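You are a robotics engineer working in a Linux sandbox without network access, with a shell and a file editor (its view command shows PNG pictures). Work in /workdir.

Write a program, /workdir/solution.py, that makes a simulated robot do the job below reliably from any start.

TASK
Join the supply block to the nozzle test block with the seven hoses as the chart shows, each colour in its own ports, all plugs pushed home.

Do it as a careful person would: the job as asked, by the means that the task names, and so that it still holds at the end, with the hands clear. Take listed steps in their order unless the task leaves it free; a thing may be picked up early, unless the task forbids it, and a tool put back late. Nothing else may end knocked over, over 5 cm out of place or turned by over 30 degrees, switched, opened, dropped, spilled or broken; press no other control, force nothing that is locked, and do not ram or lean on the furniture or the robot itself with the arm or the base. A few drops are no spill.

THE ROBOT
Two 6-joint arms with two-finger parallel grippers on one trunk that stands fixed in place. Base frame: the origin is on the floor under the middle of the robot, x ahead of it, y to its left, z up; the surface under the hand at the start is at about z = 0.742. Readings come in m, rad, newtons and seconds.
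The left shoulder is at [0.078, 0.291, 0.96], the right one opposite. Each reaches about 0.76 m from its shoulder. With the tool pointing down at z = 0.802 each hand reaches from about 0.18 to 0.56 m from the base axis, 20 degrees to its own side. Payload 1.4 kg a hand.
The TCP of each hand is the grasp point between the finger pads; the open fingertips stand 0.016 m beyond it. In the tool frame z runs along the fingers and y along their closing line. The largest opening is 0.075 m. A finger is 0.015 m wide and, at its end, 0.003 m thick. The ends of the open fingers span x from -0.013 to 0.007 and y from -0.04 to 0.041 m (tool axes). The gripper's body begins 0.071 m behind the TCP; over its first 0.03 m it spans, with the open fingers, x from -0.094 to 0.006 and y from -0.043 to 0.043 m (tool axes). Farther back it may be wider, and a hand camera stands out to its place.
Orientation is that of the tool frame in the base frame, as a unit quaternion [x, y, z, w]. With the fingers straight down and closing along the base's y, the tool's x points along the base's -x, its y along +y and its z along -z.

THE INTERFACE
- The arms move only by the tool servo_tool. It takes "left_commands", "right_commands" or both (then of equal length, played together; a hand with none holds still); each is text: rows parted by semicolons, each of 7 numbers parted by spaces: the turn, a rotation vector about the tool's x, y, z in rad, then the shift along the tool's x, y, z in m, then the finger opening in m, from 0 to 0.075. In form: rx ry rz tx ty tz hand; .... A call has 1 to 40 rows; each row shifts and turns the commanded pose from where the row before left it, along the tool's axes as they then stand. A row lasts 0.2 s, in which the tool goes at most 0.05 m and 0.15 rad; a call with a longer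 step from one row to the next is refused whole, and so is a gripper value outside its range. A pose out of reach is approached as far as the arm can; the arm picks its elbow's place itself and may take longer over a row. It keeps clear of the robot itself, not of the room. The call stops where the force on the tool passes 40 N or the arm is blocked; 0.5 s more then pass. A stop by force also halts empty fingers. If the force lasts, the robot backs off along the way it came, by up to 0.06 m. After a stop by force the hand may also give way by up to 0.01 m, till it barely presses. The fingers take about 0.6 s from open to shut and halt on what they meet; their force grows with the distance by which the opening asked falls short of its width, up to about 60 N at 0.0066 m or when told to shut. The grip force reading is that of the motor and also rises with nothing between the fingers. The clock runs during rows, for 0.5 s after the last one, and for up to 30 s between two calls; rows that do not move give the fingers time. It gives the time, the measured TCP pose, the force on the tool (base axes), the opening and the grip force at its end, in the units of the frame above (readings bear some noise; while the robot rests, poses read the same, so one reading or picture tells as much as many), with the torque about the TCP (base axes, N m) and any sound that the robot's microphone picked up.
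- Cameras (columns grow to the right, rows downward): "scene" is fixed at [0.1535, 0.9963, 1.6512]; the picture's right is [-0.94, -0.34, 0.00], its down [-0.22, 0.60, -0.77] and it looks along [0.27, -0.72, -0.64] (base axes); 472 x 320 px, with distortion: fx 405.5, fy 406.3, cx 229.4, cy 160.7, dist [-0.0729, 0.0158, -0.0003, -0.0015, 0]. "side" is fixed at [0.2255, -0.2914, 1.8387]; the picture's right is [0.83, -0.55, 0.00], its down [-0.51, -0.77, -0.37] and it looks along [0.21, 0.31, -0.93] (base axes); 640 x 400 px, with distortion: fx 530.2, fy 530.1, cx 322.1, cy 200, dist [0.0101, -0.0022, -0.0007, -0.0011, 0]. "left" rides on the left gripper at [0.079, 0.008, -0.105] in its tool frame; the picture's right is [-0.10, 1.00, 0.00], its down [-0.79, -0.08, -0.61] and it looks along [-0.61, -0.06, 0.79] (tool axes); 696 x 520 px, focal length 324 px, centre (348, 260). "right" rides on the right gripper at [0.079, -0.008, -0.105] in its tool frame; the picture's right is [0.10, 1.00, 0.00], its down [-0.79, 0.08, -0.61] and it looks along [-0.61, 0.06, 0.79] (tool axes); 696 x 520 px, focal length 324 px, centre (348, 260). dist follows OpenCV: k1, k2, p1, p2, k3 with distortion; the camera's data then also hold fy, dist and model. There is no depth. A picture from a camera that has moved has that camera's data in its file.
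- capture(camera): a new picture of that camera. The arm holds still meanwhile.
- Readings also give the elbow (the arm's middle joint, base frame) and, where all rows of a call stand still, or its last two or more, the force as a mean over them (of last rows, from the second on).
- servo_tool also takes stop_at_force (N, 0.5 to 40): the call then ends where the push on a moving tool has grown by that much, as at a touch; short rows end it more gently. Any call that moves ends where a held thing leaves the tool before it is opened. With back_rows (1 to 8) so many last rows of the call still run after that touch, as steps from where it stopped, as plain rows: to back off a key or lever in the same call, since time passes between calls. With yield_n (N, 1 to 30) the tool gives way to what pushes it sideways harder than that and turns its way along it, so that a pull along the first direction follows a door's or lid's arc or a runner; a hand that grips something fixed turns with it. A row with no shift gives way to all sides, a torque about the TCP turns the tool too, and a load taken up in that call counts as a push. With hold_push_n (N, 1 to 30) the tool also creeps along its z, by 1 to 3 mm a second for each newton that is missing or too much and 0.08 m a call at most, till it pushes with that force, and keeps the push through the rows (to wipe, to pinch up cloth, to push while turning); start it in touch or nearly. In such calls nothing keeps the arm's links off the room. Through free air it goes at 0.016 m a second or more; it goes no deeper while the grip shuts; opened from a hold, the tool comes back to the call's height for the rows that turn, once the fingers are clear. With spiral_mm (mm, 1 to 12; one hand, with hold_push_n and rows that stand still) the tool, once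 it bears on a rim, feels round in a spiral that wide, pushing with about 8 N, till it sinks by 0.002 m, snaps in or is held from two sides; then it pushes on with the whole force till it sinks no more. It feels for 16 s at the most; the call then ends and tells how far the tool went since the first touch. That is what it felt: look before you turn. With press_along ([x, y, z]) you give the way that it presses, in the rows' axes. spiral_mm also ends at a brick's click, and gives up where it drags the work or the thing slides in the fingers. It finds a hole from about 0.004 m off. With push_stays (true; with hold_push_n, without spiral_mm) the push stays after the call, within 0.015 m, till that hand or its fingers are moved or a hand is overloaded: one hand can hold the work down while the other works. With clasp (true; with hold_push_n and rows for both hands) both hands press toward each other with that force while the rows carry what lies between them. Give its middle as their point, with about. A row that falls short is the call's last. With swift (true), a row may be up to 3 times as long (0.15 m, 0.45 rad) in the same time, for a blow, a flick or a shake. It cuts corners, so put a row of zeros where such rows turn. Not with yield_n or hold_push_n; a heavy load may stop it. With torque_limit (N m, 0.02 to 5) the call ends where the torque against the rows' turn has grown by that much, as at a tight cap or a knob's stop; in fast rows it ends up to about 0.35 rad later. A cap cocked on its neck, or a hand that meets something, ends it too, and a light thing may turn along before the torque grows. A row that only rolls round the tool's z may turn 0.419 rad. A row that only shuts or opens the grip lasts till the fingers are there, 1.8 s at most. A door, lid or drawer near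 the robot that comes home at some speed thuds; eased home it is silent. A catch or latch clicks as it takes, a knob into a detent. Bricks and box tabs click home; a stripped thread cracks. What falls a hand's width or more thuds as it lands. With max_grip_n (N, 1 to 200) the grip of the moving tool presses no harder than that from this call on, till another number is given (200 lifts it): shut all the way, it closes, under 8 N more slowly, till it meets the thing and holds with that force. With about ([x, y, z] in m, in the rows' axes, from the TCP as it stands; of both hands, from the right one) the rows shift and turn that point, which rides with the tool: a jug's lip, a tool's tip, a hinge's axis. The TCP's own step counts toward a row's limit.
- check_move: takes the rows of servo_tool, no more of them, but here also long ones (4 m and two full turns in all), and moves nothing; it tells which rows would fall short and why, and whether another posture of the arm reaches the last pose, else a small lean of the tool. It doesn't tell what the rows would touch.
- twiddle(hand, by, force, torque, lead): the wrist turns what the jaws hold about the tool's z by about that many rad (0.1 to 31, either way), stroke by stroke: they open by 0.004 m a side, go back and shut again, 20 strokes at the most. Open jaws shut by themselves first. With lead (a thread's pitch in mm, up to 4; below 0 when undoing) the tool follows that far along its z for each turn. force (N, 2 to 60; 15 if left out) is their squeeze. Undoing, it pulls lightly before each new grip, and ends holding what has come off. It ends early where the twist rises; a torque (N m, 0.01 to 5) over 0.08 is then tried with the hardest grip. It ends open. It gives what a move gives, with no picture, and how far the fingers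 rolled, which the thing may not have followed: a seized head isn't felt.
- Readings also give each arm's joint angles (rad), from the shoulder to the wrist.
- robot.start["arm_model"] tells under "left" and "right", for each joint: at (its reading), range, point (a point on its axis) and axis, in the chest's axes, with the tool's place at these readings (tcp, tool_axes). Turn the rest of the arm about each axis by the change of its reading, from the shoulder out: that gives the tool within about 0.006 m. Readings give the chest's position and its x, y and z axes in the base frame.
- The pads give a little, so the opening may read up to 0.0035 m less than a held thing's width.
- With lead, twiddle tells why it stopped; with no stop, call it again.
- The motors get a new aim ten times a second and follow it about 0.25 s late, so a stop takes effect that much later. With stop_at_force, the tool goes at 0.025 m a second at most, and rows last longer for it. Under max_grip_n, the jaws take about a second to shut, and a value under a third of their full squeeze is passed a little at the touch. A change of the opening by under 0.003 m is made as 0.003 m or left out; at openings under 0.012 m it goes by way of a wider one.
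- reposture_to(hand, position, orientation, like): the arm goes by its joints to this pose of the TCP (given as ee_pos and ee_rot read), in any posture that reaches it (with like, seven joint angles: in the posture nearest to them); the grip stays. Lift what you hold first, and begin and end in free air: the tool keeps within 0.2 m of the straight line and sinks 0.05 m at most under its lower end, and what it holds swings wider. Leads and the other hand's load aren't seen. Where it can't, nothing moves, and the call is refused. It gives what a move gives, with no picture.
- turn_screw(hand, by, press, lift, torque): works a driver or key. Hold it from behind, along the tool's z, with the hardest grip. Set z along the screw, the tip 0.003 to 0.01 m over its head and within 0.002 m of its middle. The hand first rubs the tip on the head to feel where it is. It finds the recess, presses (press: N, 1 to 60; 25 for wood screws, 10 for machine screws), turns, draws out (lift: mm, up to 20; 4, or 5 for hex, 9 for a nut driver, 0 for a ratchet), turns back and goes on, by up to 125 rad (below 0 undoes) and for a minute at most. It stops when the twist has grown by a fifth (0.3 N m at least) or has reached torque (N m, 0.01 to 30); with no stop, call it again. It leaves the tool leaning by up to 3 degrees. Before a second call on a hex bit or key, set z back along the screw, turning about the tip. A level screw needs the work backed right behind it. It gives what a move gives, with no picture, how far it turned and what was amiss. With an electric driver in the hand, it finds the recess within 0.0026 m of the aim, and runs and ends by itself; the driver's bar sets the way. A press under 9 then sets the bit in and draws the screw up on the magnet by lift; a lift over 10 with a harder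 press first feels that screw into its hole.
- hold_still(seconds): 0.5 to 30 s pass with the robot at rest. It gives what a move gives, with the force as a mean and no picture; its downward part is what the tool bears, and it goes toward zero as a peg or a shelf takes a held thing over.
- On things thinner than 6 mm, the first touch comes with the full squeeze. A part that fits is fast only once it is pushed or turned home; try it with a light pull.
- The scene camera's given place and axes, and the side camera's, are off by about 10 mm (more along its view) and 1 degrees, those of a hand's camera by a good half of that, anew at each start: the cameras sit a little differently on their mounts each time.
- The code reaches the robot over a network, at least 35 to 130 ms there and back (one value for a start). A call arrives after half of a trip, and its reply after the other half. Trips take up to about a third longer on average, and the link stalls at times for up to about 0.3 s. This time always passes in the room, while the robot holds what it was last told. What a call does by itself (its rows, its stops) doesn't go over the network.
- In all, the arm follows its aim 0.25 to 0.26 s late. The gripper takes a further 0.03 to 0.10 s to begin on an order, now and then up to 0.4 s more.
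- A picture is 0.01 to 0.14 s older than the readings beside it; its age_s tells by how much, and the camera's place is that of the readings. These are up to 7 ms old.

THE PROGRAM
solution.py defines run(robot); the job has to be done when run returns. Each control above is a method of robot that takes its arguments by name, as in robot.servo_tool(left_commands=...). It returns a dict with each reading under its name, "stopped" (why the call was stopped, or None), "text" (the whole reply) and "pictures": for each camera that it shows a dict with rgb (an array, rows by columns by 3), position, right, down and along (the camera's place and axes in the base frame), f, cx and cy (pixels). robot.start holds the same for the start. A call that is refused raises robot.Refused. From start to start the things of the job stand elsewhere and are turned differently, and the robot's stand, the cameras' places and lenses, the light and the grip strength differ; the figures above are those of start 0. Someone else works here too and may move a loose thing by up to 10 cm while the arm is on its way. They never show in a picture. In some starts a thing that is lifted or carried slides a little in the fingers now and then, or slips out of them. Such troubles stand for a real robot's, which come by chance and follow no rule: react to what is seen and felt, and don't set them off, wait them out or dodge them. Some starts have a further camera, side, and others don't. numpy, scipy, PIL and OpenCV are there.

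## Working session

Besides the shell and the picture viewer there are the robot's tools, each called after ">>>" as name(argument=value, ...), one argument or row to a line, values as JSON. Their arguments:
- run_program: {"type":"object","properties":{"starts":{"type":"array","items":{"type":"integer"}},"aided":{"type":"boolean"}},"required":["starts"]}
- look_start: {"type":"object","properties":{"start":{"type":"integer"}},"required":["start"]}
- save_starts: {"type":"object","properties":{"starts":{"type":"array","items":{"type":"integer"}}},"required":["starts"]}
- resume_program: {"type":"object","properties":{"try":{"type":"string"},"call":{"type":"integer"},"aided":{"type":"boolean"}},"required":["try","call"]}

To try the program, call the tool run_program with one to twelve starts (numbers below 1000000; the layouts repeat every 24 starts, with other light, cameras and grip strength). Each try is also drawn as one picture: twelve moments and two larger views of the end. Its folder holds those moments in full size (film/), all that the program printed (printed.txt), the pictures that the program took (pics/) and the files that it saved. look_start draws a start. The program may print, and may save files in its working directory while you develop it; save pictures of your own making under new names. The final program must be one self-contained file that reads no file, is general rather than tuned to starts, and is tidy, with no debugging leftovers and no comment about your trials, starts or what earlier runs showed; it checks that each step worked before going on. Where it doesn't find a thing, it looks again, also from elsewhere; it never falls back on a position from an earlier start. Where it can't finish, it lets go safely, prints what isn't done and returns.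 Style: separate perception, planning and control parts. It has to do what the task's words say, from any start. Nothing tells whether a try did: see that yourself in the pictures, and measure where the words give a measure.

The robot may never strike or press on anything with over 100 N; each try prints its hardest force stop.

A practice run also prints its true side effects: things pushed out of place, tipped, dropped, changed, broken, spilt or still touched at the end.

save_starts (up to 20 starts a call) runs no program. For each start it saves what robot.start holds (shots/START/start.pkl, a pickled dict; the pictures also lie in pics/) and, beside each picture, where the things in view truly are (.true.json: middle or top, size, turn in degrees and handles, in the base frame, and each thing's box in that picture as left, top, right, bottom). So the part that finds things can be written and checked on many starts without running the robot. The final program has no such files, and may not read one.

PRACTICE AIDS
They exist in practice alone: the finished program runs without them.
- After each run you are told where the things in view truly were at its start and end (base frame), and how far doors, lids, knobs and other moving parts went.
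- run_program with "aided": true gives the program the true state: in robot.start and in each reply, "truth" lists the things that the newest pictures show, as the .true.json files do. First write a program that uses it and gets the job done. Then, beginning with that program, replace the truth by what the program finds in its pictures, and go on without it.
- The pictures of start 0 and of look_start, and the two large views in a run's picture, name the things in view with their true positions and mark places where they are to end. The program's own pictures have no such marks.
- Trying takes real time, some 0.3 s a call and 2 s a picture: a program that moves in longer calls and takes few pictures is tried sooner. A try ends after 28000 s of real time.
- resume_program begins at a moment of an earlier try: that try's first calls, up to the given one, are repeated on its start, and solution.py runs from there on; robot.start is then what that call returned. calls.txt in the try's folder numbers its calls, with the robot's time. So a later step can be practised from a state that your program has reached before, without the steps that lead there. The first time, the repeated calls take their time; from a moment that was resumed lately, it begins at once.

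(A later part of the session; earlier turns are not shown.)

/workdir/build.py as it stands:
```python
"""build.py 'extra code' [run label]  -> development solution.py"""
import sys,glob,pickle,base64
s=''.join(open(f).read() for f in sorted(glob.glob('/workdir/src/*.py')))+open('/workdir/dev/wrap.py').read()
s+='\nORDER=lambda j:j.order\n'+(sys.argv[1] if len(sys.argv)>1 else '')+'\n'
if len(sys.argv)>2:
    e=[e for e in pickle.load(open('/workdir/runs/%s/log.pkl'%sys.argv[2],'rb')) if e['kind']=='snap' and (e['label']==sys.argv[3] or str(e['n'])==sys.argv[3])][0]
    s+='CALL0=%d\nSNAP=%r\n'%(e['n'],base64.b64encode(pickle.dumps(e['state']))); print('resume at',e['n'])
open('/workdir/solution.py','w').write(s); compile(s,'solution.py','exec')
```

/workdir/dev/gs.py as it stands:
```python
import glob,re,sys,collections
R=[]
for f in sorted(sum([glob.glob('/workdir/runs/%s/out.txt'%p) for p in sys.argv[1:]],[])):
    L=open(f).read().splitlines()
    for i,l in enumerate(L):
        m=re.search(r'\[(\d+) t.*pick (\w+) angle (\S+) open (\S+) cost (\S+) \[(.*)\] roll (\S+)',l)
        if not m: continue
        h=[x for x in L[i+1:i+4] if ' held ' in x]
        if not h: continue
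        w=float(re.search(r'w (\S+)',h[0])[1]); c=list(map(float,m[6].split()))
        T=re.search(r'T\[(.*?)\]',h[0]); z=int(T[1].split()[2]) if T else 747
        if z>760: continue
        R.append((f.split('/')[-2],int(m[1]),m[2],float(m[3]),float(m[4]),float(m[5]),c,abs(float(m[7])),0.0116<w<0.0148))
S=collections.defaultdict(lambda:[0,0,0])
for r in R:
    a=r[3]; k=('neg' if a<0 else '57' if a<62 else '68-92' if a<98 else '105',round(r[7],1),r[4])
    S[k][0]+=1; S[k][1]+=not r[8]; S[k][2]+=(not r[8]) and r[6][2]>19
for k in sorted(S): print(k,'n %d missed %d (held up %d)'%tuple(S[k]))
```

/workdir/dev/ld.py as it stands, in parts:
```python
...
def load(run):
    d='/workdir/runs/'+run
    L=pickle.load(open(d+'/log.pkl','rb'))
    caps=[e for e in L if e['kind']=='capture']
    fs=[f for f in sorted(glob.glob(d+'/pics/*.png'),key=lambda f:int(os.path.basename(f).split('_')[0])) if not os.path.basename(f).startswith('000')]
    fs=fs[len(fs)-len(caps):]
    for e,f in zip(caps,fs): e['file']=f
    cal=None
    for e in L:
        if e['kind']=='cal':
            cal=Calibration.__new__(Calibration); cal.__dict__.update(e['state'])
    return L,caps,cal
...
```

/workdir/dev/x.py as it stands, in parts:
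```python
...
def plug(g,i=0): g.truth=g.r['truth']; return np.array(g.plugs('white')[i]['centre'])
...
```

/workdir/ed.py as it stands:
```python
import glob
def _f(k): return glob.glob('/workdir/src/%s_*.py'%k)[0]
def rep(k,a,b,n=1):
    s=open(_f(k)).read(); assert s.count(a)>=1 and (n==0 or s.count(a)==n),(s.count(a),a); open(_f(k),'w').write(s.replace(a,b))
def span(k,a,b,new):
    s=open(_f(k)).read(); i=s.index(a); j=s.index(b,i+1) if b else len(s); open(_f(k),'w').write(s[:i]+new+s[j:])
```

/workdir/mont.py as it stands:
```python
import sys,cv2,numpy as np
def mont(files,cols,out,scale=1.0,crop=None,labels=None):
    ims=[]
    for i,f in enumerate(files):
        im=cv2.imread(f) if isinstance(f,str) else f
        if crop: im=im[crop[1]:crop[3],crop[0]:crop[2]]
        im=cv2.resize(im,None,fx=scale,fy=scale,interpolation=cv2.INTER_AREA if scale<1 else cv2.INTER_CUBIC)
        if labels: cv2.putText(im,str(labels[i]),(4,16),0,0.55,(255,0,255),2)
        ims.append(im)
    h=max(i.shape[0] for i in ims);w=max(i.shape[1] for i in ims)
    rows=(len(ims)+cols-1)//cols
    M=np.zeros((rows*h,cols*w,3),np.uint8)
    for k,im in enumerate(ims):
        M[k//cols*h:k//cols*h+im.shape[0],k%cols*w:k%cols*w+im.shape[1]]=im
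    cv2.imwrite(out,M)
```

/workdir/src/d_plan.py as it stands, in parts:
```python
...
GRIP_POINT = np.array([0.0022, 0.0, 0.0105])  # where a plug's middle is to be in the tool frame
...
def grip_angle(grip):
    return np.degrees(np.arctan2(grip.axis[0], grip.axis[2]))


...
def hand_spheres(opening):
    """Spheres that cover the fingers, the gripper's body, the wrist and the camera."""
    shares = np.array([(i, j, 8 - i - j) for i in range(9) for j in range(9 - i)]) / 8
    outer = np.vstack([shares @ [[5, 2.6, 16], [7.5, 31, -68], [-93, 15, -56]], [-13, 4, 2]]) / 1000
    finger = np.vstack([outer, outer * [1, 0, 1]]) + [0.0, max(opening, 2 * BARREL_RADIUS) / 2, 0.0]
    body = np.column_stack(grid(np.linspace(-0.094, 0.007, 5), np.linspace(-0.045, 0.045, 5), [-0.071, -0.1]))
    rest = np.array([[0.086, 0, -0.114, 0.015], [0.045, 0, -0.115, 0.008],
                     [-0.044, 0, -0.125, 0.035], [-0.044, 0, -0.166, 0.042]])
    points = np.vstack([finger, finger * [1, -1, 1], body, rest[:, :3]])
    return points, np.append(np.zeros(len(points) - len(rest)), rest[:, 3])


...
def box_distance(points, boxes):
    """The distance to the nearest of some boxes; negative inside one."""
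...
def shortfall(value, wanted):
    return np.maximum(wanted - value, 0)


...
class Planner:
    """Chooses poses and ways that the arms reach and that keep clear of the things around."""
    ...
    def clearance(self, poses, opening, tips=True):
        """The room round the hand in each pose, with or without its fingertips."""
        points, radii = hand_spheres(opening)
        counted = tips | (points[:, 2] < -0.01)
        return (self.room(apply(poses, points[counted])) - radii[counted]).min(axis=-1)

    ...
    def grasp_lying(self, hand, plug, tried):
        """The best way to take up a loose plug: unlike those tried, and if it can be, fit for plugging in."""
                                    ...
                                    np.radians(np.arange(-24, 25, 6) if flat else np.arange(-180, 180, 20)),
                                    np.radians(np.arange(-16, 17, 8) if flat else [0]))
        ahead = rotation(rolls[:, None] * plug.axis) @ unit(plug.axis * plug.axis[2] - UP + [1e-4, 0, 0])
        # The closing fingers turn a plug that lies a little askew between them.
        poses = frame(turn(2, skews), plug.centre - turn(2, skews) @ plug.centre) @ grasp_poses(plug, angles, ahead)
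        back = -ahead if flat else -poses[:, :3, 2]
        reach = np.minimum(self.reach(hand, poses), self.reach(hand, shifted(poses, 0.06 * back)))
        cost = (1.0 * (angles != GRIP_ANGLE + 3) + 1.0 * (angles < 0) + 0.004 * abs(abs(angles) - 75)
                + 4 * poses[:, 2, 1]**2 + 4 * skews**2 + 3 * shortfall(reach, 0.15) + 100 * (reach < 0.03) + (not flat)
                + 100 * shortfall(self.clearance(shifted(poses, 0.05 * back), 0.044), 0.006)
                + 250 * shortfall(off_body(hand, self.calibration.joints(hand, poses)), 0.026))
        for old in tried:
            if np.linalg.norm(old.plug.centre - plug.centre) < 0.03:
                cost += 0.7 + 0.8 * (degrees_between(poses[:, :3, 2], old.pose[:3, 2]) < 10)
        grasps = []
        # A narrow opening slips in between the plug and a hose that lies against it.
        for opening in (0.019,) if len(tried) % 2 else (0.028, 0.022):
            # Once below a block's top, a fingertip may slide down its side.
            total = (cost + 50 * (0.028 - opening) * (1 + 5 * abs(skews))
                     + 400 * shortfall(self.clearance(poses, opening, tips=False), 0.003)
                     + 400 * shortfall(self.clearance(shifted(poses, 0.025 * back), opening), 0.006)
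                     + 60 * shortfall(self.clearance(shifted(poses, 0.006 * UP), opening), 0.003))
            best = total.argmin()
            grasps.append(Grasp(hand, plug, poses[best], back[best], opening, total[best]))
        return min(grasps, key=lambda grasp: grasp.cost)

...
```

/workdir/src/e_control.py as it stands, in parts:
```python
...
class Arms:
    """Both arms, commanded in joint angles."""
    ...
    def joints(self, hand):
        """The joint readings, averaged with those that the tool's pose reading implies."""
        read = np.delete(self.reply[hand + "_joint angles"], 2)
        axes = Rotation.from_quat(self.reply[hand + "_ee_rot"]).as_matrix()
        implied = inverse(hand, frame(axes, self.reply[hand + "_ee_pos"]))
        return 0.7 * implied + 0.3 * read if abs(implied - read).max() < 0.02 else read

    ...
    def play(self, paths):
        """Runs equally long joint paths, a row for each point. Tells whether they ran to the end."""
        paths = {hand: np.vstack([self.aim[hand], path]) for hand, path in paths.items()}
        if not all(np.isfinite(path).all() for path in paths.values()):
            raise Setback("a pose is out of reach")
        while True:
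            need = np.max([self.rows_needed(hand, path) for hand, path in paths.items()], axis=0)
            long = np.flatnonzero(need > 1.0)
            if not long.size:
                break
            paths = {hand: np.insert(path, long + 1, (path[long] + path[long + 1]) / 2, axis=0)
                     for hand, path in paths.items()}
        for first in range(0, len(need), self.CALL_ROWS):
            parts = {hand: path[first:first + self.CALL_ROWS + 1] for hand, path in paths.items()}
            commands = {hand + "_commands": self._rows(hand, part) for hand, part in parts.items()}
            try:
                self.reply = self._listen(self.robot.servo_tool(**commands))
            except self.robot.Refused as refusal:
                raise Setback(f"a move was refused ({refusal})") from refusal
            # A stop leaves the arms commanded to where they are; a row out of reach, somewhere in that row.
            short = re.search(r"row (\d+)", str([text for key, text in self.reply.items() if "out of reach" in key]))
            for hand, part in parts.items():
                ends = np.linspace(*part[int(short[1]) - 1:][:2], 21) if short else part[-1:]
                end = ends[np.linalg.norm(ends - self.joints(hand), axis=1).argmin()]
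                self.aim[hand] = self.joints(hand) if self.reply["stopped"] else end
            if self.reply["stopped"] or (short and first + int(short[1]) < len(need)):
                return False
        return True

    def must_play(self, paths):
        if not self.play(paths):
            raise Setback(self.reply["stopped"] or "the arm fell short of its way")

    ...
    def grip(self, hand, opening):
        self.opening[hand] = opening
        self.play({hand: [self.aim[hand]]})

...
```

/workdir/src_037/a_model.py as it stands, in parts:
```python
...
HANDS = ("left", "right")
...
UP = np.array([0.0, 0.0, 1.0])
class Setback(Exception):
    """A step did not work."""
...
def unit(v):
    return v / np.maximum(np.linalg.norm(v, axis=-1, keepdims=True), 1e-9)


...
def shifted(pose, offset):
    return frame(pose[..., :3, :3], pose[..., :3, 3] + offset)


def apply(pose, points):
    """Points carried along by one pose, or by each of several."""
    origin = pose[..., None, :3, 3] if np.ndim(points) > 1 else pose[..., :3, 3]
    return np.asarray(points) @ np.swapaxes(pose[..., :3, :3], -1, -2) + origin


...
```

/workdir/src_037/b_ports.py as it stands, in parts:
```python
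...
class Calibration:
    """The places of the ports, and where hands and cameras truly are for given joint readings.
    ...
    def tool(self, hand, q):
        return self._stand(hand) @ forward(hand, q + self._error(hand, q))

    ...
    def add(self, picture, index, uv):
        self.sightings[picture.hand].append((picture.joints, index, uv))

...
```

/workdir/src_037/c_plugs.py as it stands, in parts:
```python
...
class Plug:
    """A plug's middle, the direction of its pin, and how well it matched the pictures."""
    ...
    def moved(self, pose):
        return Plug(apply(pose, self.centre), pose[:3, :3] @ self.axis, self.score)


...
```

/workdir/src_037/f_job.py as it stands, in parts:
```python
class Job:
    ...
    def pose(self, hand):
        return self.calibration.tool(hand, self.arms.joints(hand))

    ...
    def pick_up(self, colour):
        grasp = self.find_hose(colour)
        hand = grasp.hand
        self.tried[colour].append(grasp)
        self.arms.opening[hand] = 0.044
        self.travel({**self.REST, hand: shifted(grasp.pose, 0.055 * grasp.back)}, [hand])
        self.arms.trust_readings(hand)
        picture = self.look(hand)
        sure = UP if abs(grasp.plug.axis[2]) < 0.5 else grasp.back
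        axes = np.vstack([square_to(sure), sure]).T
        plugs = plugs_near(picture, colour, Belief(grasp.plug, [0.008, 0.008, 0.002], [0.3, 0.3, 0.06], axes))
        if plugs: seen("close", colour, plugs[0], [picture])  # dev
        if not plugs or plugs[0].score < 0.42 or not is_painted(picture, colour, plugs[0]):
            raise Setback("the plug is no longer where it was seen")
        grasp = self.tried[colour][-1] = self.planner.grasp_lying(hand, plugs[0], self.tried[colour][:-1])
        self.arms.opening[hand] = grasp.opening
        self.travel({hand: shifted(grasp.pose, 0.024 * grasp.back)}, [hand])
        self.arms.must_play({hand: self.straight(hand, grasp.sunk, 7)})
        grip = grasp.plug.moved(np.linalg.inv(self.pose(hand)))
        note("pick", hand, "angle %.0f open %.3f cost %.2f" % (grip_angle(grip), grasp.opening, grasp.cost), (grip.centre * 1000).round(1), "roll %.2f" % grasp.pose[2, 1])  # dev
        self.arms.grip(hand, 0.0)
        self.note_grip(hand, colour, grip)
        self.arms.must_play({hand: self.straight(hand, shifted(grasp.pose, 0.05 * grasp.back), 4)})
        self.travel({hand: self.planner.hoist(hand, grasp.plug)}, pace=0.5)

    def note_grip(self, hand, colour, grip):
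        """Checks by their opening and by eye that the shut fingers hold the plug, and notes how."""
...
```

View /workdir/v/n.png

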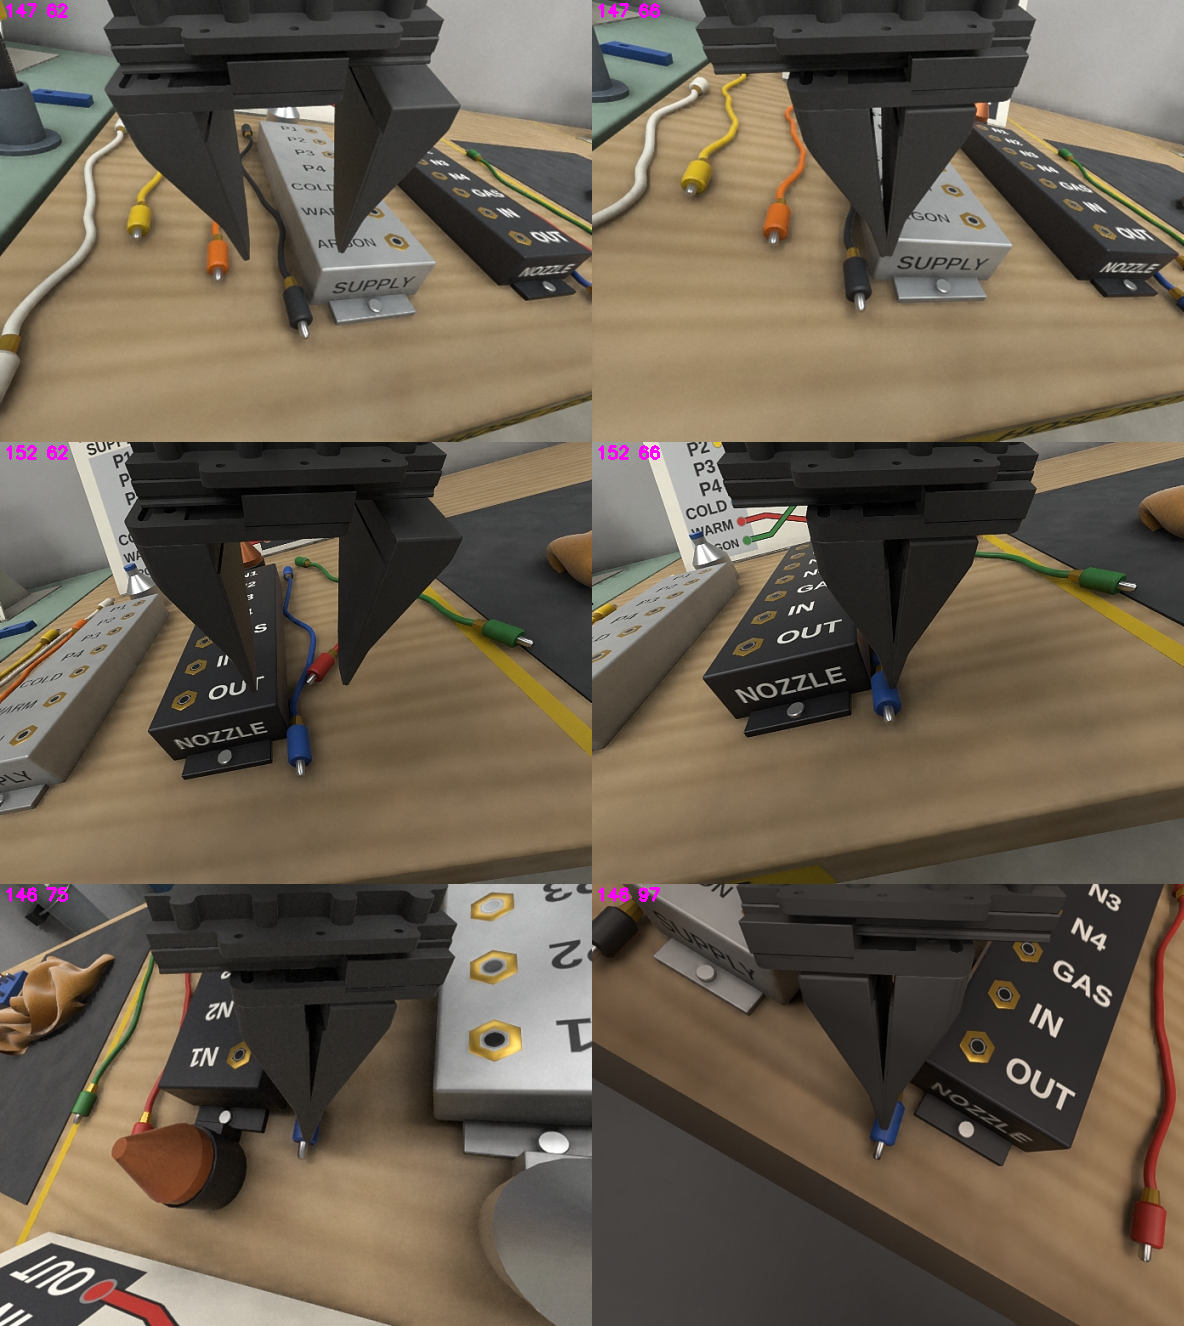

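```bash
cd /workdir && for p in '02[5-9]*' '03[0-4]*' '035*' '036*'; do echo "$p $(python3 dev/gs.py "$p" | grep "'57', 0.0, 0.028")"; done; grep -n "BLOCK_TOP =\|TABLE_Z =\|BARREL_RADIUS.* =" src/*.py | cut -c1-150; cd dev && export OMP_NUM_THREADS=1 && cat > g5.py <<'E'
"""model clearance at every dev pick that came near a block"""
from ld import *
import re
note=lambda*a:0
def dense(opening,n=48):
    sh=np.array([(i,j,n-i-j) for i in range(n+1) for j in range(n+1-i)])/n
    o=np.vstack([sh@[[5,2.6,16],[7.5,31,-68],[-93,15,-56]],[-13,4,2]])/1000
    f=np.vstack([o,o*[1,0,1]])+[0,opening/2,0]; return np.vstack([f,f*[1,-1,1]])
for d in sorted(glob.glob('/workdir/runs/03[3-6]*')+glob.glob('/workdir/runs/04[1-9]*')):
    try: txt=open(d+'/out.txt').read(); L=pickle.load(open(d+'/log.pkl','rb'))
    except Exception: continue
    sn=[e for e in L if e['kind']=='snap']
    if not sn: continue
    cal=Calibration.__new__(Calibration); cal.__dict__.update(sn[0]['state']['cal']); pl=Planner(cal,{}); B=np.linalg.inv(pl.bench)
    for m in re.finditer(r'\[(\d+) t.*pick (\w+) angle (\S+) open (\S+) cost (\S+) \[(.*)\] roll (\S+)\n(?:.*!!.*\n)?.* w (\S+)',txt):
        n,h,op=int(m[1]),m[2],float(m[4]); c=np.array(m[6].split(),float)/1000
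        r=[e for e in L if e['n']==n and e['kind']=='servo_tool'][0]['r']
        A=Arms.__new__(Arms); A.reply=r; pose=cal.tool(h,A.joints(h)); plug=apply(pose,c)
        if plug[2]>.756: continue
        want=shifted(pose,plug-apply(pose,GRIP_POINT)); P=dense(op)
        f=lambda pose,P:box_distance(apply(B@pose,P),pl.BENCH[:2])
        if f(want,P).min()>.010: continue
        S=hand_spheres(op)[0]; k=f(pose,P).argmin()
        print(d[-12:].replace('start',''),n,h[0],'a',m[3],'r',m[7],'up %4.1f'%(c[2]*1e3-10.5),'ok ' if .0116<float(m[8])<.0148 else 'MISS','plan coarse %4.1f dense %4.1f sweep %4.1f actual %4.1f'%(1e3*f(want,S[S[:,2]<-.01]).min(),1e3*f(want,P).min(),1e3*min(f(shifted(want,s*unit(UP-pose[2,1]*pose[:3,1])),P).min() for s in np.arange(0,.04,.004)),1e3*f(pose,P).min()),(P[k]*1e3).round().astype(int),(apply(B@pose,P[k])*1e3).round().astype(int))
E
timeout 500 python3 g5.py | cut -c1-150 | head -70
```

```text
02[5-9]* ('57', 0.0, 0.028) n 6 missed 6 (held up 0)
03[0-4]* ('57', 0.0, 0.028) n 150 missed 33 (held up 1)
035* ('57', 0.0, 0.028) n 48 missed 10 (held up 0)
036* ('57', 0.0, 0.028) n 55 missed 11 (held up 0)
src/a_model.py:43:TABLE_Z = 0.740
src/a_model.py:44:BLOCK_TOP = 0.774
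src/a_model.py:45:BARREL_RADIUS = 0.007
033_111 155 l a 57 r 0.00 up  2.7 ok  plan coarse  2.8 dense  8.4 sweep  8.4 actual  8.9 [-12 -31 -32] [-131  134  778]
033_111 304 r a 58 r 0.10 up  3.6 ok  plan coarse  7.9 dense  7.8 sweep  7.8 actual  8.4 [  6  26 -12] [ -37 -134  774]
/033_60 166 l a 79 r -0.21 up  4.1 ok  plan coarse  5.8 dense  5.6 sweep  5.6 actual  9.1 [  4 -25 -10] [-76 135 775]
/033_60 318 r a 80 r -0.00 up -0.3 ok  plan coarse  7.9 dense  7.8 sweep  7.8 actual  8.0 [-58  25 -30] [ -12 -133  777]
/033_61 151 l a 105 r -0.41 up  7.1 ok  plan coarse  4.0 dense -7.2 sweep -7.2 actual  0.2 [  5 -14  16] [-93 126 751]
/033_62 155 l a 79 r -0.41 up  7.5 ok  plan coarse  3.0 dense -4.0 sweep -4.0 actual -0.0 [  5 -14  16] [-127  126  753]
/033_64 169 l a 59 r -0.10 up  6.8 ok  plan coarse  5.9 dense  5.7 sweep  5.7 actual  5.3 [  6 -25 -10] [-90 131 775]
/033_64 313 r a 58 r 0.10 up  5.5 ok  plan coarse  3.8 dense  3.6 sweep  3.6 actual  4.2 [  6  25 -10] [-131 -130  774]
/033_66 150 l a 57 r 0.00 up  6.1 ok  plan coarse  3.8 dense  2.8 sweep  2.8 actual  3.0 [  4 -28 -17] [-131  129  775]
/033_66 282 r a 59 r 0.21 up  4.7 ok  plan coarse  2.5 dense  1.8 sweep  1.8 actual  1.7 [ 5 14 16] [ -50 -128  751]
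/033_67 176 r a -75 r 0.00 up  1.9 ok  plan coarse 10.2 dense 10.0 sweep 10.0 actual 10.4 [  6  14 -22] [-140  116  777]
/033_68 301 r a 80 r -0.00 up  2.0 ok  plan coarse  9.7 dense  9.0 sweep  9.0 actual  8.0 [  6  28 -19] [ -64 -133  777]
/033_69 155 l a 105 r -0.21 up  3.2 ok  plan coarse  4.4 dense -1.6 sweep -1.6 actual  0.0 [-24 -20  -5] [-129  120  774]
/033_69 312 r a 59 r 0.10 up  5.1 ok  plan coarse  4.4 dense  4.4 sweep  4.4 actual  5.0 [  6  25 -10] [-125 -131  774]
/033_70 148 l a 92 r -0.41 up  6.6 ok  plan coarse  4.3 dense -3.2 sweep -3.2 actual  0.6 [  5 -17  16] [-99 127 752]
/033_70 342 r a 103 r 0.41 up  4.8 ok  plan coarse  6.1 dense -6.8 sweep -6.8 actual -0.0 [ 5 14 16] [-120 -126  751]
/033_71 148 l a 57 r -0.10 up  7.3 ok  plan coarse  8.7 dense  8.5 sweep  8.5 actual 11.5 [  6 -25 -10] [-40 137 776]
/034_72 160 l a 105 r -0.21 up  4.7 ok  plan coarse  3.3 dense  0.1 sweep  0.1 actual  1.9 [-24 -14  -5] [-132  127  774]
/034_72 373 r a 93 r 0.41 up  5.0 ok  plan coarse  4.6 dense -5.6 sweep -5.6 actual -0.2 [ 5 14 16] [-111 -126  751]
/034_74 77 r a -75 r -0.00 up -1.6 ok  plan coarse  9.8 dense  9.2 sweep  9.2 actual  7.6 [  6 -26 -24] [125 -35 777]
/034_74 251 l a 82 r -0.21 up  2.8 ok  plan coarse  2.3 dense  0.1 sweep  0.1 actual  0.1 [ -9 -20 -14] [-130  126  773]
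/034_75 171 l a 103 r -0.21 up 25.9 MISS plan coarse  3.8 dense -5.8 sweep -5.8 actual  4.0 [ -1 -17  12] [-134  127  775]
/034_75 187 l a 92 r -0.41 up  5.9 ok  plan coarse  2.6 dense -1.6 sweep -1.6 actual  0.3 [  5 -12  16] [-130  126  750]
/034_75 346 l a 105 r 0.00 up -0.6 ok  plan coarse  6.0 dense  5.3 sweep  5.3 actual  5.3 [-34  22 -12] [-135 -110  776]
/034_76 180 l a 92 r -0.41 up  6.0 ok  plan coarse  3.0 dense -6.1 sweep -6.1 actual -0.5 [  5 -14  16] [-104  126  751]
/034_76 323 r a 93 r 0.41 up  4.9 ok  plan coarse  5.4 dense -6.7 sweep -6.7 actual -1.2 [ 5 14 16] [ -68 -125  753]
/034_76 379 r a 56 r 0.21 up  4.7 ok  plan coarse  2.5 dense  1.4 sweep  1.4 actual  4.0 [  0  23 -13] [-130 -130  775]
/034_77 223 l a 57 r 0.00 up  5.3 ok  plan coarse  8.2 dense  8.0 sweep  8.0 actual  8.3 [  6 -28 -17] [-69 134 776]
/034_77 326 r a 92 r 0.00 up -0.2 ok  plan coarse  4.2 dense  0.6 sweep  0.6 actual -0.7 [-38  14 -16] [-129 -106  773]
/034_78 157 l a 57 r 0.00 up  5.6 ok  plan coarse  3.2 dense  7.6 sweep  7.6 actual  9.0 [  6 -28 -17] [-126  135  777]
/034_78 317 r a 57 r 0.00 up  2.2 ok  plan coarse  5.6 dense  6.9 sweep  6.9 actual  6.9 [  6  28 -17] [ -56 -133  775]
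/034_79 291 r a 58 r 0.21 up  6.0 ok  plan coarse  2.0 dense  1.5 sweep  1.5 actual  2.5 [ 6 24 -5] [ -71 -129  773]
/034_80 294 r a 104 r 0.21 up  9.4 MISS plan coarse  2.7 dense -5.8 sweep -5.8 actual  0.5 [-17  14   0] [-129 -120  774]
/034_80 310 r a 92 r 0.41 up  3.1 ok  plan coarse  3.5 dense -0.4 sweep -0.4 actual  1.3 [-11  14   4] [-131 -127  762]
/034_81 300 r a 57 r 0.10 up  3.7 ok  plan coarse  3.4 dense  8.3 sweep  8.3 actual  9.1 [  6  27 -14] [-128 -135  776]
/034_82 148 l a 60 r -0.21 up  4.7 ok  plan coarse  2.8 dense  0.3 sweep  0.3 actual -0.0 [  5 -18  12] [-129  126  758]
/035_73 152 l a 58 r -0.10 up  6.7 ok  plan coarse  8.4 dense  7.9 sweep  7.9 actual  8.0 [  5 -17  16] [-40 134 753]
/035_73 170 l a 80 r -0.00 up  1.8 ok  plan coarse 10.8 dense  9.8 sweep  9.8 actual 10.0 [  6 -24 -19] [-49 136 776]
/035_84 157 l a 80 r -0.21 up  5.2 ok  plan coarse  5.8 dense  5.6 sweep  5.6 actual  6.1 [  6 -25  -8] [-77 132 774]
/035_84 319 r a 80 r -0.00 up -0.2 ok  plan coarse  6.7 dense  6.7 sweep  6.7 actual  5.5 [-56  24 -29] [ -15 -131  776]
/035_85 155 l a 105 r -0.41 up  6.6 ok  plan coarse  4.0 dense -7.1 sweep -7.1 actual  0.3 [  5 -14  16] [-91 126 752]
/035_86 168 l a 68 r -0.41 up  7.5 ok  plan coarse  3.0 dense -2.8 sweep -2.8 actual  0.5 [  5 -14  16] [-128  127  756]
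/035_88 164 l a 59 r -0.10 up  5.7 ok  plan coarse  6.6 dense  6.4 sweep  6.4 actual  3.0 [  6 -25 -10] [-91 129 775]
/035_88 308 r a 57 r 0.10 up  3.6 ok  plan coarse  3.3 dense  3.2 sweep  3.2 actual  4.5 [  6  26 -12] [-128 -130  774]
/035_90 154 l a 57 r 0.00 up  4.9 ok  plan coarse  5.8 dense  3.9 sweep  3.9 actual  4.4 [  6 -28 -17] [-130  130  776]
/035_90 310 r a 58 r 0.21 up  4.7 ok  plan coarse  2.3 dense  1.9 sweep  1.9 actual  0.9 [ 5 14 16] [ -51 -127  752]
/035_92 307 r a 80 r -0.00 up  1.8 ok  plan coarse  8.7 dense  8.0 sweep  8.0 actual  8.7 [  6  28 -19] [ -64 -134  777]
/035_98 81 r a -75 r -0.00 up -2.6 ok  plan coarse  8.8 dense  8.1 sweep  8.1 actual  8.5 [  6 -26 -26] [126 -34 778]
/035_98 331 l a 60 r -0.21 up  4.6 ok  plan coarse  1.2 dense -1.0 sweep -1.0 actual -0.3 [  2 -22 -12] [-130  126  772]
/035_99 180 l a 105 r -0.41 up  9.2 ok  plan coarse  4.3 dense -1.6 sweep -1.6 actual  2.4 [  1 -14  13] [-130  128  757]
/035_99 345 l a 105 r 0.00 up -0.6 ok  plan coarse  5.2 dense  4.9 sweep  4.9 actual  4.0 [-34  22 -12] [-132 -115  777]
036_100 247 l a 106 r -0.41 up  6.8 ok  plan coarse  2.5 dense -9.2 sweep -9.2 actual -1.2 [  5 -14  16] [-102  125  751]
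036_100 325 l a 92 r -0.00 up -1.7 ok  plan coarse  2.8 dense -0.9 sweep -0.9 actual -1.1 [-36 -17 -14] [-129  106  771]
036_100 435 r a 93 r 0.41 up  3.3 ok  plan coarse  4.1 dense -7.1 sweep -7.1 actual -1.6 [ 5 14 16] [ -69 -124  750]
036_100 493 r a 58 r 0.21 up  4.8 ok  plan coarse  2.6 dense  0.7 sweep  0.7 actual  3.2 [  4  25 -10] [-131 -129  775]
036_100 506 r a 57 r 0.00 up  1.6 ok  plan coarse  5.7 dense  9.8 sweep  9.8 actual 11.2 [ -2  26 -27] [-131 -136  779]
036_100 524 l a 55 r 0.10 up -0.3 ok  plan coarse  7.2 dense  7.2 sweep  7.2 actual  6.8 [-93 -14 -56] [-129 -133  771]
036_101 354 r a 92 r 0.00 up  0.7 ok  plan coarse  3.5 dense -0.2 sweep -0.2 actual  1.0 [-40  22 -17] [-129 -100  775]
036_102 139 l a 92 r 0.10 up -0.1 ok  plan coarse  3.5 dense  2.2 sweep  2.2 actual  0.8 [-28  16  -8] [-131  103  774]
036_102 375 r a 57 r 0.00 up  3.1 ok  plan coarse  5.3 dense  6.2 sweep  6.2 actual  7.5 [  6  28 -17] [ -55 -133  775]
036_103 344 r a 59 r 0.21 up  6.3 ok  plan coarse  2.7 dense  1.4 sweep  1.4 actual  3.2 [ 6 24 -5] [ -69 -129  773]
036_104 392 l a 106 r 0.10 up  7.8 MISS plan coarse  2.5 dense -5.1 sweep -5.1 actual -1.0 [-13  16  -1] [-129 -125  771]
036_104 411 r a 95 r 0.41 up  4.8 ok  plan coarse  4.2 dense -4.3 sweep -4.3 actual  1.2 [-7 18  7] [-131 -127  761]
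036_104 491 r a 57 r -0.21 up  2.7 ok  plan coarse  3.7 dense  3.6 sweep  3.6 actual  4.9 [-68 -28 -57] [-134  -40  775]
036_122 70 r a 110 r -0.19 up  4.7 MISS plan coarse -0.0 dense -3.7 sweep -3.7 actual -1.7 [ -5 -21 -11] [-127  -44  772]
036_122 86 r a -75 r -0.00 up -2.4 ok  plan coarse  8.3 dense  7.6 sweep  7.6 actual  7.9 [  6 -26 -24] [128 -34 776]
036_122 321 l a 60 r -0.21 up  3.4 ok  plan coarse  0.8 dense -0.9 sweep -0.9 actual -0.7 [  0 -22 -11] [-129  125  771]
036_122 385 r a 57 r 0.10 up  2.3 ok  plan coarse 10.9 dense  5.7 sweep  5.7 actual  7.5 [ 5 12 16] [ 32 133 748]
036_131 177 l a -74 r -0.41 up  2.8 ok  plan coarse  2.1 dense -2.5 sweep -2.5 actual -1.8 [  5 -12  16] [ 99 124 748]
036_131 369 r a 56 r -0.00 up  2.7 ok  plan coarse  8.5 dense  7.9 sweep  7.9 actual  8.7 [  6  28 -19] [-122 -134  777]
```

```bash
cd /workdir && export OMP_NUM_THREADS=1 && sed -i "s/re.search(r'w (/re.search(r' w (/" dev/gs.py && python3 dev/gs.py '02[5-9]*' '03*' '04*' | grep -v "missed 0" | tr '\n' ';' | cut -c1-1200; echo; cat > dev/g6.py <<'E'
"""replan recorded close sightings near blocks -> pickle of results"""
from ld import *
note=lambda*a:0
n=48; sh=np.array([(i,j,n-i-j) for i in range(n+1) for j in range(n+1-i)])/n
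O=np.vstack([sh@[[5,2.6,16],[7.5,31,-68],[-93,15,-56]],[-13,4,2]])/1000; O=np.vstack([O,O*[1,0,1]])
if not os.path.exists('g6in.pkl'):
    I=[]
    for d in sorted(glob.glob('/workdir/runs/03[45]*')+glob.glob('/workdir/runs/041*')):
        L=pickle.load(open(d+'/log.pkl','rb')); c=[e for e in L if e['kind']=='snap'][0]['state']['cal']
        cal=Calibration.__new__(Calibration); cal.__dict__.update(c); pl=Planner(cal,{}); B=np.linalg.inv(pl.bench); done=set()
        for ev in pickle.load(open(d+'/ev.pkl','rb')):
            if ev['kind']=='close' and ev['colour'] not in done:
                done.add(ev['colour']); p=ev['plug']
                if box_distance(apply(B,p['centre']),pl.BENCH[:2])<.022 or abs(apply(B,p['centre'])[1])<.04: I.append((d[-12:].replace('start',''),ev['colour'],c,p))
    pickle.dump(I,open('g6in.pkl','wb'))
R=[]
for name,col,c,p in pickle.load(open('g6in.pkl','rb')):
    cal=Calibration.__new__(Calibration); cal.__dict__.update(c); pl=Planner(cal,{}); B=np.linalg.inv(pl.bench)
    g=min((pl.grasp_lying(h,Plug(**p),[]) for h in HANDS),key=lambda g:g.cost)
    P=O+[0,g.opening/2,0]; P=np.vstack([P,P*[1,-1,1]]); D=box_distance(apply(B@g.pose,P),pl.BENCH[:2])*1e3; q=g.plug.moved(np.linalg.inv(g.pose))
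    R.append(('%s L%d %s'%(name,int(name.split('_')[-1])%24,col[:3]),'%s a%4.0f r%3.0f s%3.0f o%2.0f'%(g.hand[0],grip_angle(q),np.degrees(np.arcsin(g.pose[2,1])),np.degrees(np.arcsin(q.axis[1])),g.opening*1e3),'c%.1f e%4.1f t%4.1f'%(g.cost,D[P[:,0]<-.012].min(),D.min())))
pickle.dump(R,open('g6_%s.pkl'%sys.argv[1],'wb'))
if len(sys.argv)>2:
    for a,b in zip(pickle.load(open('g6_%s.pkl'%sys.argv[2],'rb')),R):
        if a[1]!=b[1] or float(b[2].split()[0][1:])>3: print(*a,'->',*b[1:])
    print(len(R))
E
cd dev && timeout 280 python3 g6.py a; cd .. && python3 - <<'E'
from ed import *
rep('d','''    outer = np.vstack([shares @ [[5, 2.6, 16], [7.5, 31, -68], [-93, 15, -56]], [-13, 4, 2]]) / 1000
''','''    edge = np.linspace([-13, 4, 2], [-50, 9.5, -24.5], 4)
    outer = np.vstack([shares @ [[5, 2.6, 16], [7.5, 31, -68], [-93, 15, -56]], edge]) / 1000
''')
rep('d','''        counted = tips | (points[:, 2] < -0.01)
''','''        counted = tips | (points[:, 2] < -0.01) | (points[:, 0] < -0.015)
''')
rep('d','''                + 4 * poses[:, 2, 1]**2 + 4 * skews**2 + 3 * shortfall(reach, 0.15) + 100 * (reach < 0.03) + (not flat)
''','''                + 4 * skews**2 + 3 * shortfall(reach, 0.15) + 100 * (reach < 0.03) + (not flat)
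''')
rep('d','''            total = (cost + 50 * (0.028 - opening) * (1 + 5 * abs(skews))
''','''            total = (cost + 50 * (0.028 - opening) * (1 + 5 * abs(skews)) + 270 * opening * poses[:, 2, 1]**2
''')
E
cd dev && timeout 280 python3 g6.py b a | cut -c1-140 | head -50
```

```text
('105', 0.0, 0.019) n 1 missed 1 (held up 1);('105', 0.1, 0.019) n 2 missed 1 (held up 0);('105', 0.1, 0.028) n 2 missed 1 (held up 1);('105', 0.2, 0.022) n 1 missed 1 (held up 0);('105', 0.2, 0.028) n 7 missed 5 (held up 5);('57', 0.0, 0.019) n 12 missed 1 (held up 1);('57', 0.1, 0.019) n 14 missed 3 (held up 3);('57', 0.1, 0.028) n 74 missed 4 (held up 4);('57', 0.3, 0.019) n 6 missed 6 (held up 6);('57', 0.3, 0.022) n 5 missed 4 (held up 4);('57', 0.4, 0.022) n 2 missed 2 (held up 2);('68-92', 0.0, 0.019) n 10 missed 1 (held up 1);('68-92', 0.0, 0.028) n 40 missed 2 (held up 1);('68-92', 0.2, 0.019) n 3 missed 2 (held up 2);('68-92', 0.4, 0.019) n 4 missed 1 (held up 0);('68-92', 0.4, 0.022) n 11 missed 1 (held up 0);('68-92', 0.4, 0.028) n 5 missed 2 (held up 0);('neg', 0.0, 0.028) n 8 missed 1 (held up 1);('neg', 0.1, 0.019) n 2 missed 1 (held up 1);('neg', 0.4, 0.019) n 5 missed 1 (held up 1);('neg', 0.4, 0.022) n 3 missed 1 (held up 0);('neg', 0.4, 0.028) n 4 missed 2 (held up 0);
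Traceback (most recent call last):
  File "/workdir/dev/g6.py", line 9, in <module>
    L=pickle.load(open(d+'/log.pkl','rb')); c=[e for e in L if e['kind']=='snap'][0]['state']['cal']
                                              ~~~~~~~~~~~~~~~~~~~~~~~~~~~~~~~~~~~^^^
IndexError: list index out of range
Traceback (most recent call last):
  File "/workdir/dev/g6.py", line 9, in <module>
    L=pickle.load(open(d+'/log.pkl','rb')); c=[e for e in L if e['kind']=='snap'][0]['state']['cal']
                                              ~~~~~~~~~~~~~~~~~~~~~~~~~~~~~~~~~~~^^^
IndexError: list index out of range
```

```bash
cd /workdir/dev && export OMP_NUM_THREADS=1 && python3 - <<'E'
s=open('g6.py').read()
s=s.replace("c=[e for e in L if e['kind']=='snap'][0]['state']['cal']","c=[e['state']['cal'] for e in L if e['kind']=='snap']\n        if not c: continue\n        c=c[0]")
s=s.replace("note=lambda*a:0","note=lambda*a:0\nif sys.argv[1]=='a': exec(open('/workdir/src_037/d_plan.py').read(),globals())")
open('g6.py','w').write(s)
E
timeout 280 python3 g6.py a;  timeout 280 python3 g6.py b a | cut -c1-140 | head -50
```

```text
/034_72 L0 red r a  92 r 24 s  0 o22 c3.1 e 0.3 t-5.6 -> r a 105 r 24 s  0 o22 c3.5 e 1.3 t-5.6
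/034_74 L2 bla l a  59 r-18 s  8 o22 c2.8 e-0.8 t-1.5 -> l a  60 r-12 s 16 o22 c3.0 e 1.9 t-1.8
/034_75 L3 bla l a 103 r-12 s -8 o28 c1.9 e-5.8 t-5.8 -> l a 105 r-18 s  0 o22 c2.5 e 0.6 t-1.5
/034_76 L4 bla l a  92 r-24 s -0 o22 c3.4 e-0.4 t-6.0 -> l a 105 r-24 s -0 o22 c3.8 e 0.6 t-6.1
/034_76 L4 blu r a  92 r 24 s  0 o22 c3.6 e-0.7 t-6.6 -> r a 105 r 24 s -0 o22 c4.2 e 0.3 t-6.6
/034_79 L7 blu r a  59 r 12 s -8 o28 c1.0 e 5.1 t 1.6 -> r a  59 r  6 s-16 o22 c1.2 e10.4 t 4.0
/034_80 L8 blu l a 105 r 12 s  0 o28 c1.6 e-5.8 t-5.8 -> l a -90 r  0 s -8 o28 c2.2 e28.3 t 9.7
/035_85 L13 bla l a 105 r-24 s -0 o22 c3.9 e-0.3 t-7.1 -> l a  95 r-24 s  7 o22 c4.4 e 1.1 t-7.1
/035_86 L14 bla l a  68 r-24 s -0 o22 c2.3 e 1.7 t-2.8 -> l a  80 r-24 s  0 o22 c2.7 e 2.9 t-3.2
/035_98 L2 blu r a 105 r-16 s  0 o22 c7.8 e-5.6 t-5.6 -> r a 105 r-16 s  0 o22 c8.2 e-5.6 t-5.6
041_147 L3 bla l a 103 r-12 s -8 o28 c1.8 e-4.9 t-4.9 -> l a 105 r-18 s -0 o22 c2.2 e 1.5 t-0.8
041_148 L4 blu r a  92 r 24 s  0 o22 c3.2 e 0.7 t-5.7 -> r a 105 r 24 s  0 o22 c3.6 e 1.6 t-5.7
041_152 L8 blu l a 105 r 12 s -0 o28 c1.5 e-5.2 t-5.2 -> l a -90 r -0 s -8 o28 c2.2 e29.3 t10.7
041_161 L17 bla l a -70 r-18 s-15 o28 c2.9 e15.3 t-0.6 -> l a -70 r-18 s-15 o28 c3.2 e15.3 t-0.6
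041_171 L3 bla l a 105 r-24 s  0 o22 c2.6 e 0.5 t-3.5 -> l a  95 r-24 s  7 o22 c3.2 e 1.4 t-3.5
041_172 L4 blu r a  92 r 24 s -0 o22 c3.4 e-0.9 t-6.2 -> r a 108 r 24 s -7 o22 c4.0 e 2.2 t-6.1
041_176 L8 blu l a 105 r 12 s -0 o28 c1.6 e-5.7 t-5.7 -> l a -90 r  0 s -8 o28 c2.2 e27.8 t 9.3
041_185 L17 bla l a -75 r-24 s  0 o28 c2.9 e13.3 t-3.0 -> l a -73 r-18 s -8 o28 c3.3 e14.7 t-2.2
27
```

```bash
cd /workdir && export OMP_NUM_THREADS=1 && python3 - <<'E'
import re,glob
z=[]
for f in glob.glob('runs/0[2-4]*/out.txt'):
    for m in re.finditer(r'pick \w+ angle \S+ open \S+ cost \S+ \[(.*)\] roll \S+\n(?:.*!!.*\n)?.* w (\S+)',open(f).read()):
        if .0116<float(m[2])<.0148: z.append(float(m[1].split()[2]))
print(len(z),sorted(z)[-8:])
from ed import *
rep('f','''        self.arms.grip(hand, 0.0)
        self.note_grip(hand, colour, grip)
        self.arms.must_play(''','''        if grip.centre[2] > GRIP_POINT[2] + 0.013:
            raise Setback("the fingers did not get down to the plug")
        self.arms.grip(hand, 0.0)
        self.note_grip(hand, colour, grip)
        self.arms.must_play(''')
E
python3 build.py "$(cat dev/pickonly.txt)"
```

```text
487 [18.8, 18.8, 18.9, 18.9, 19.0, 19.2, 19.7, 20.1]
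```

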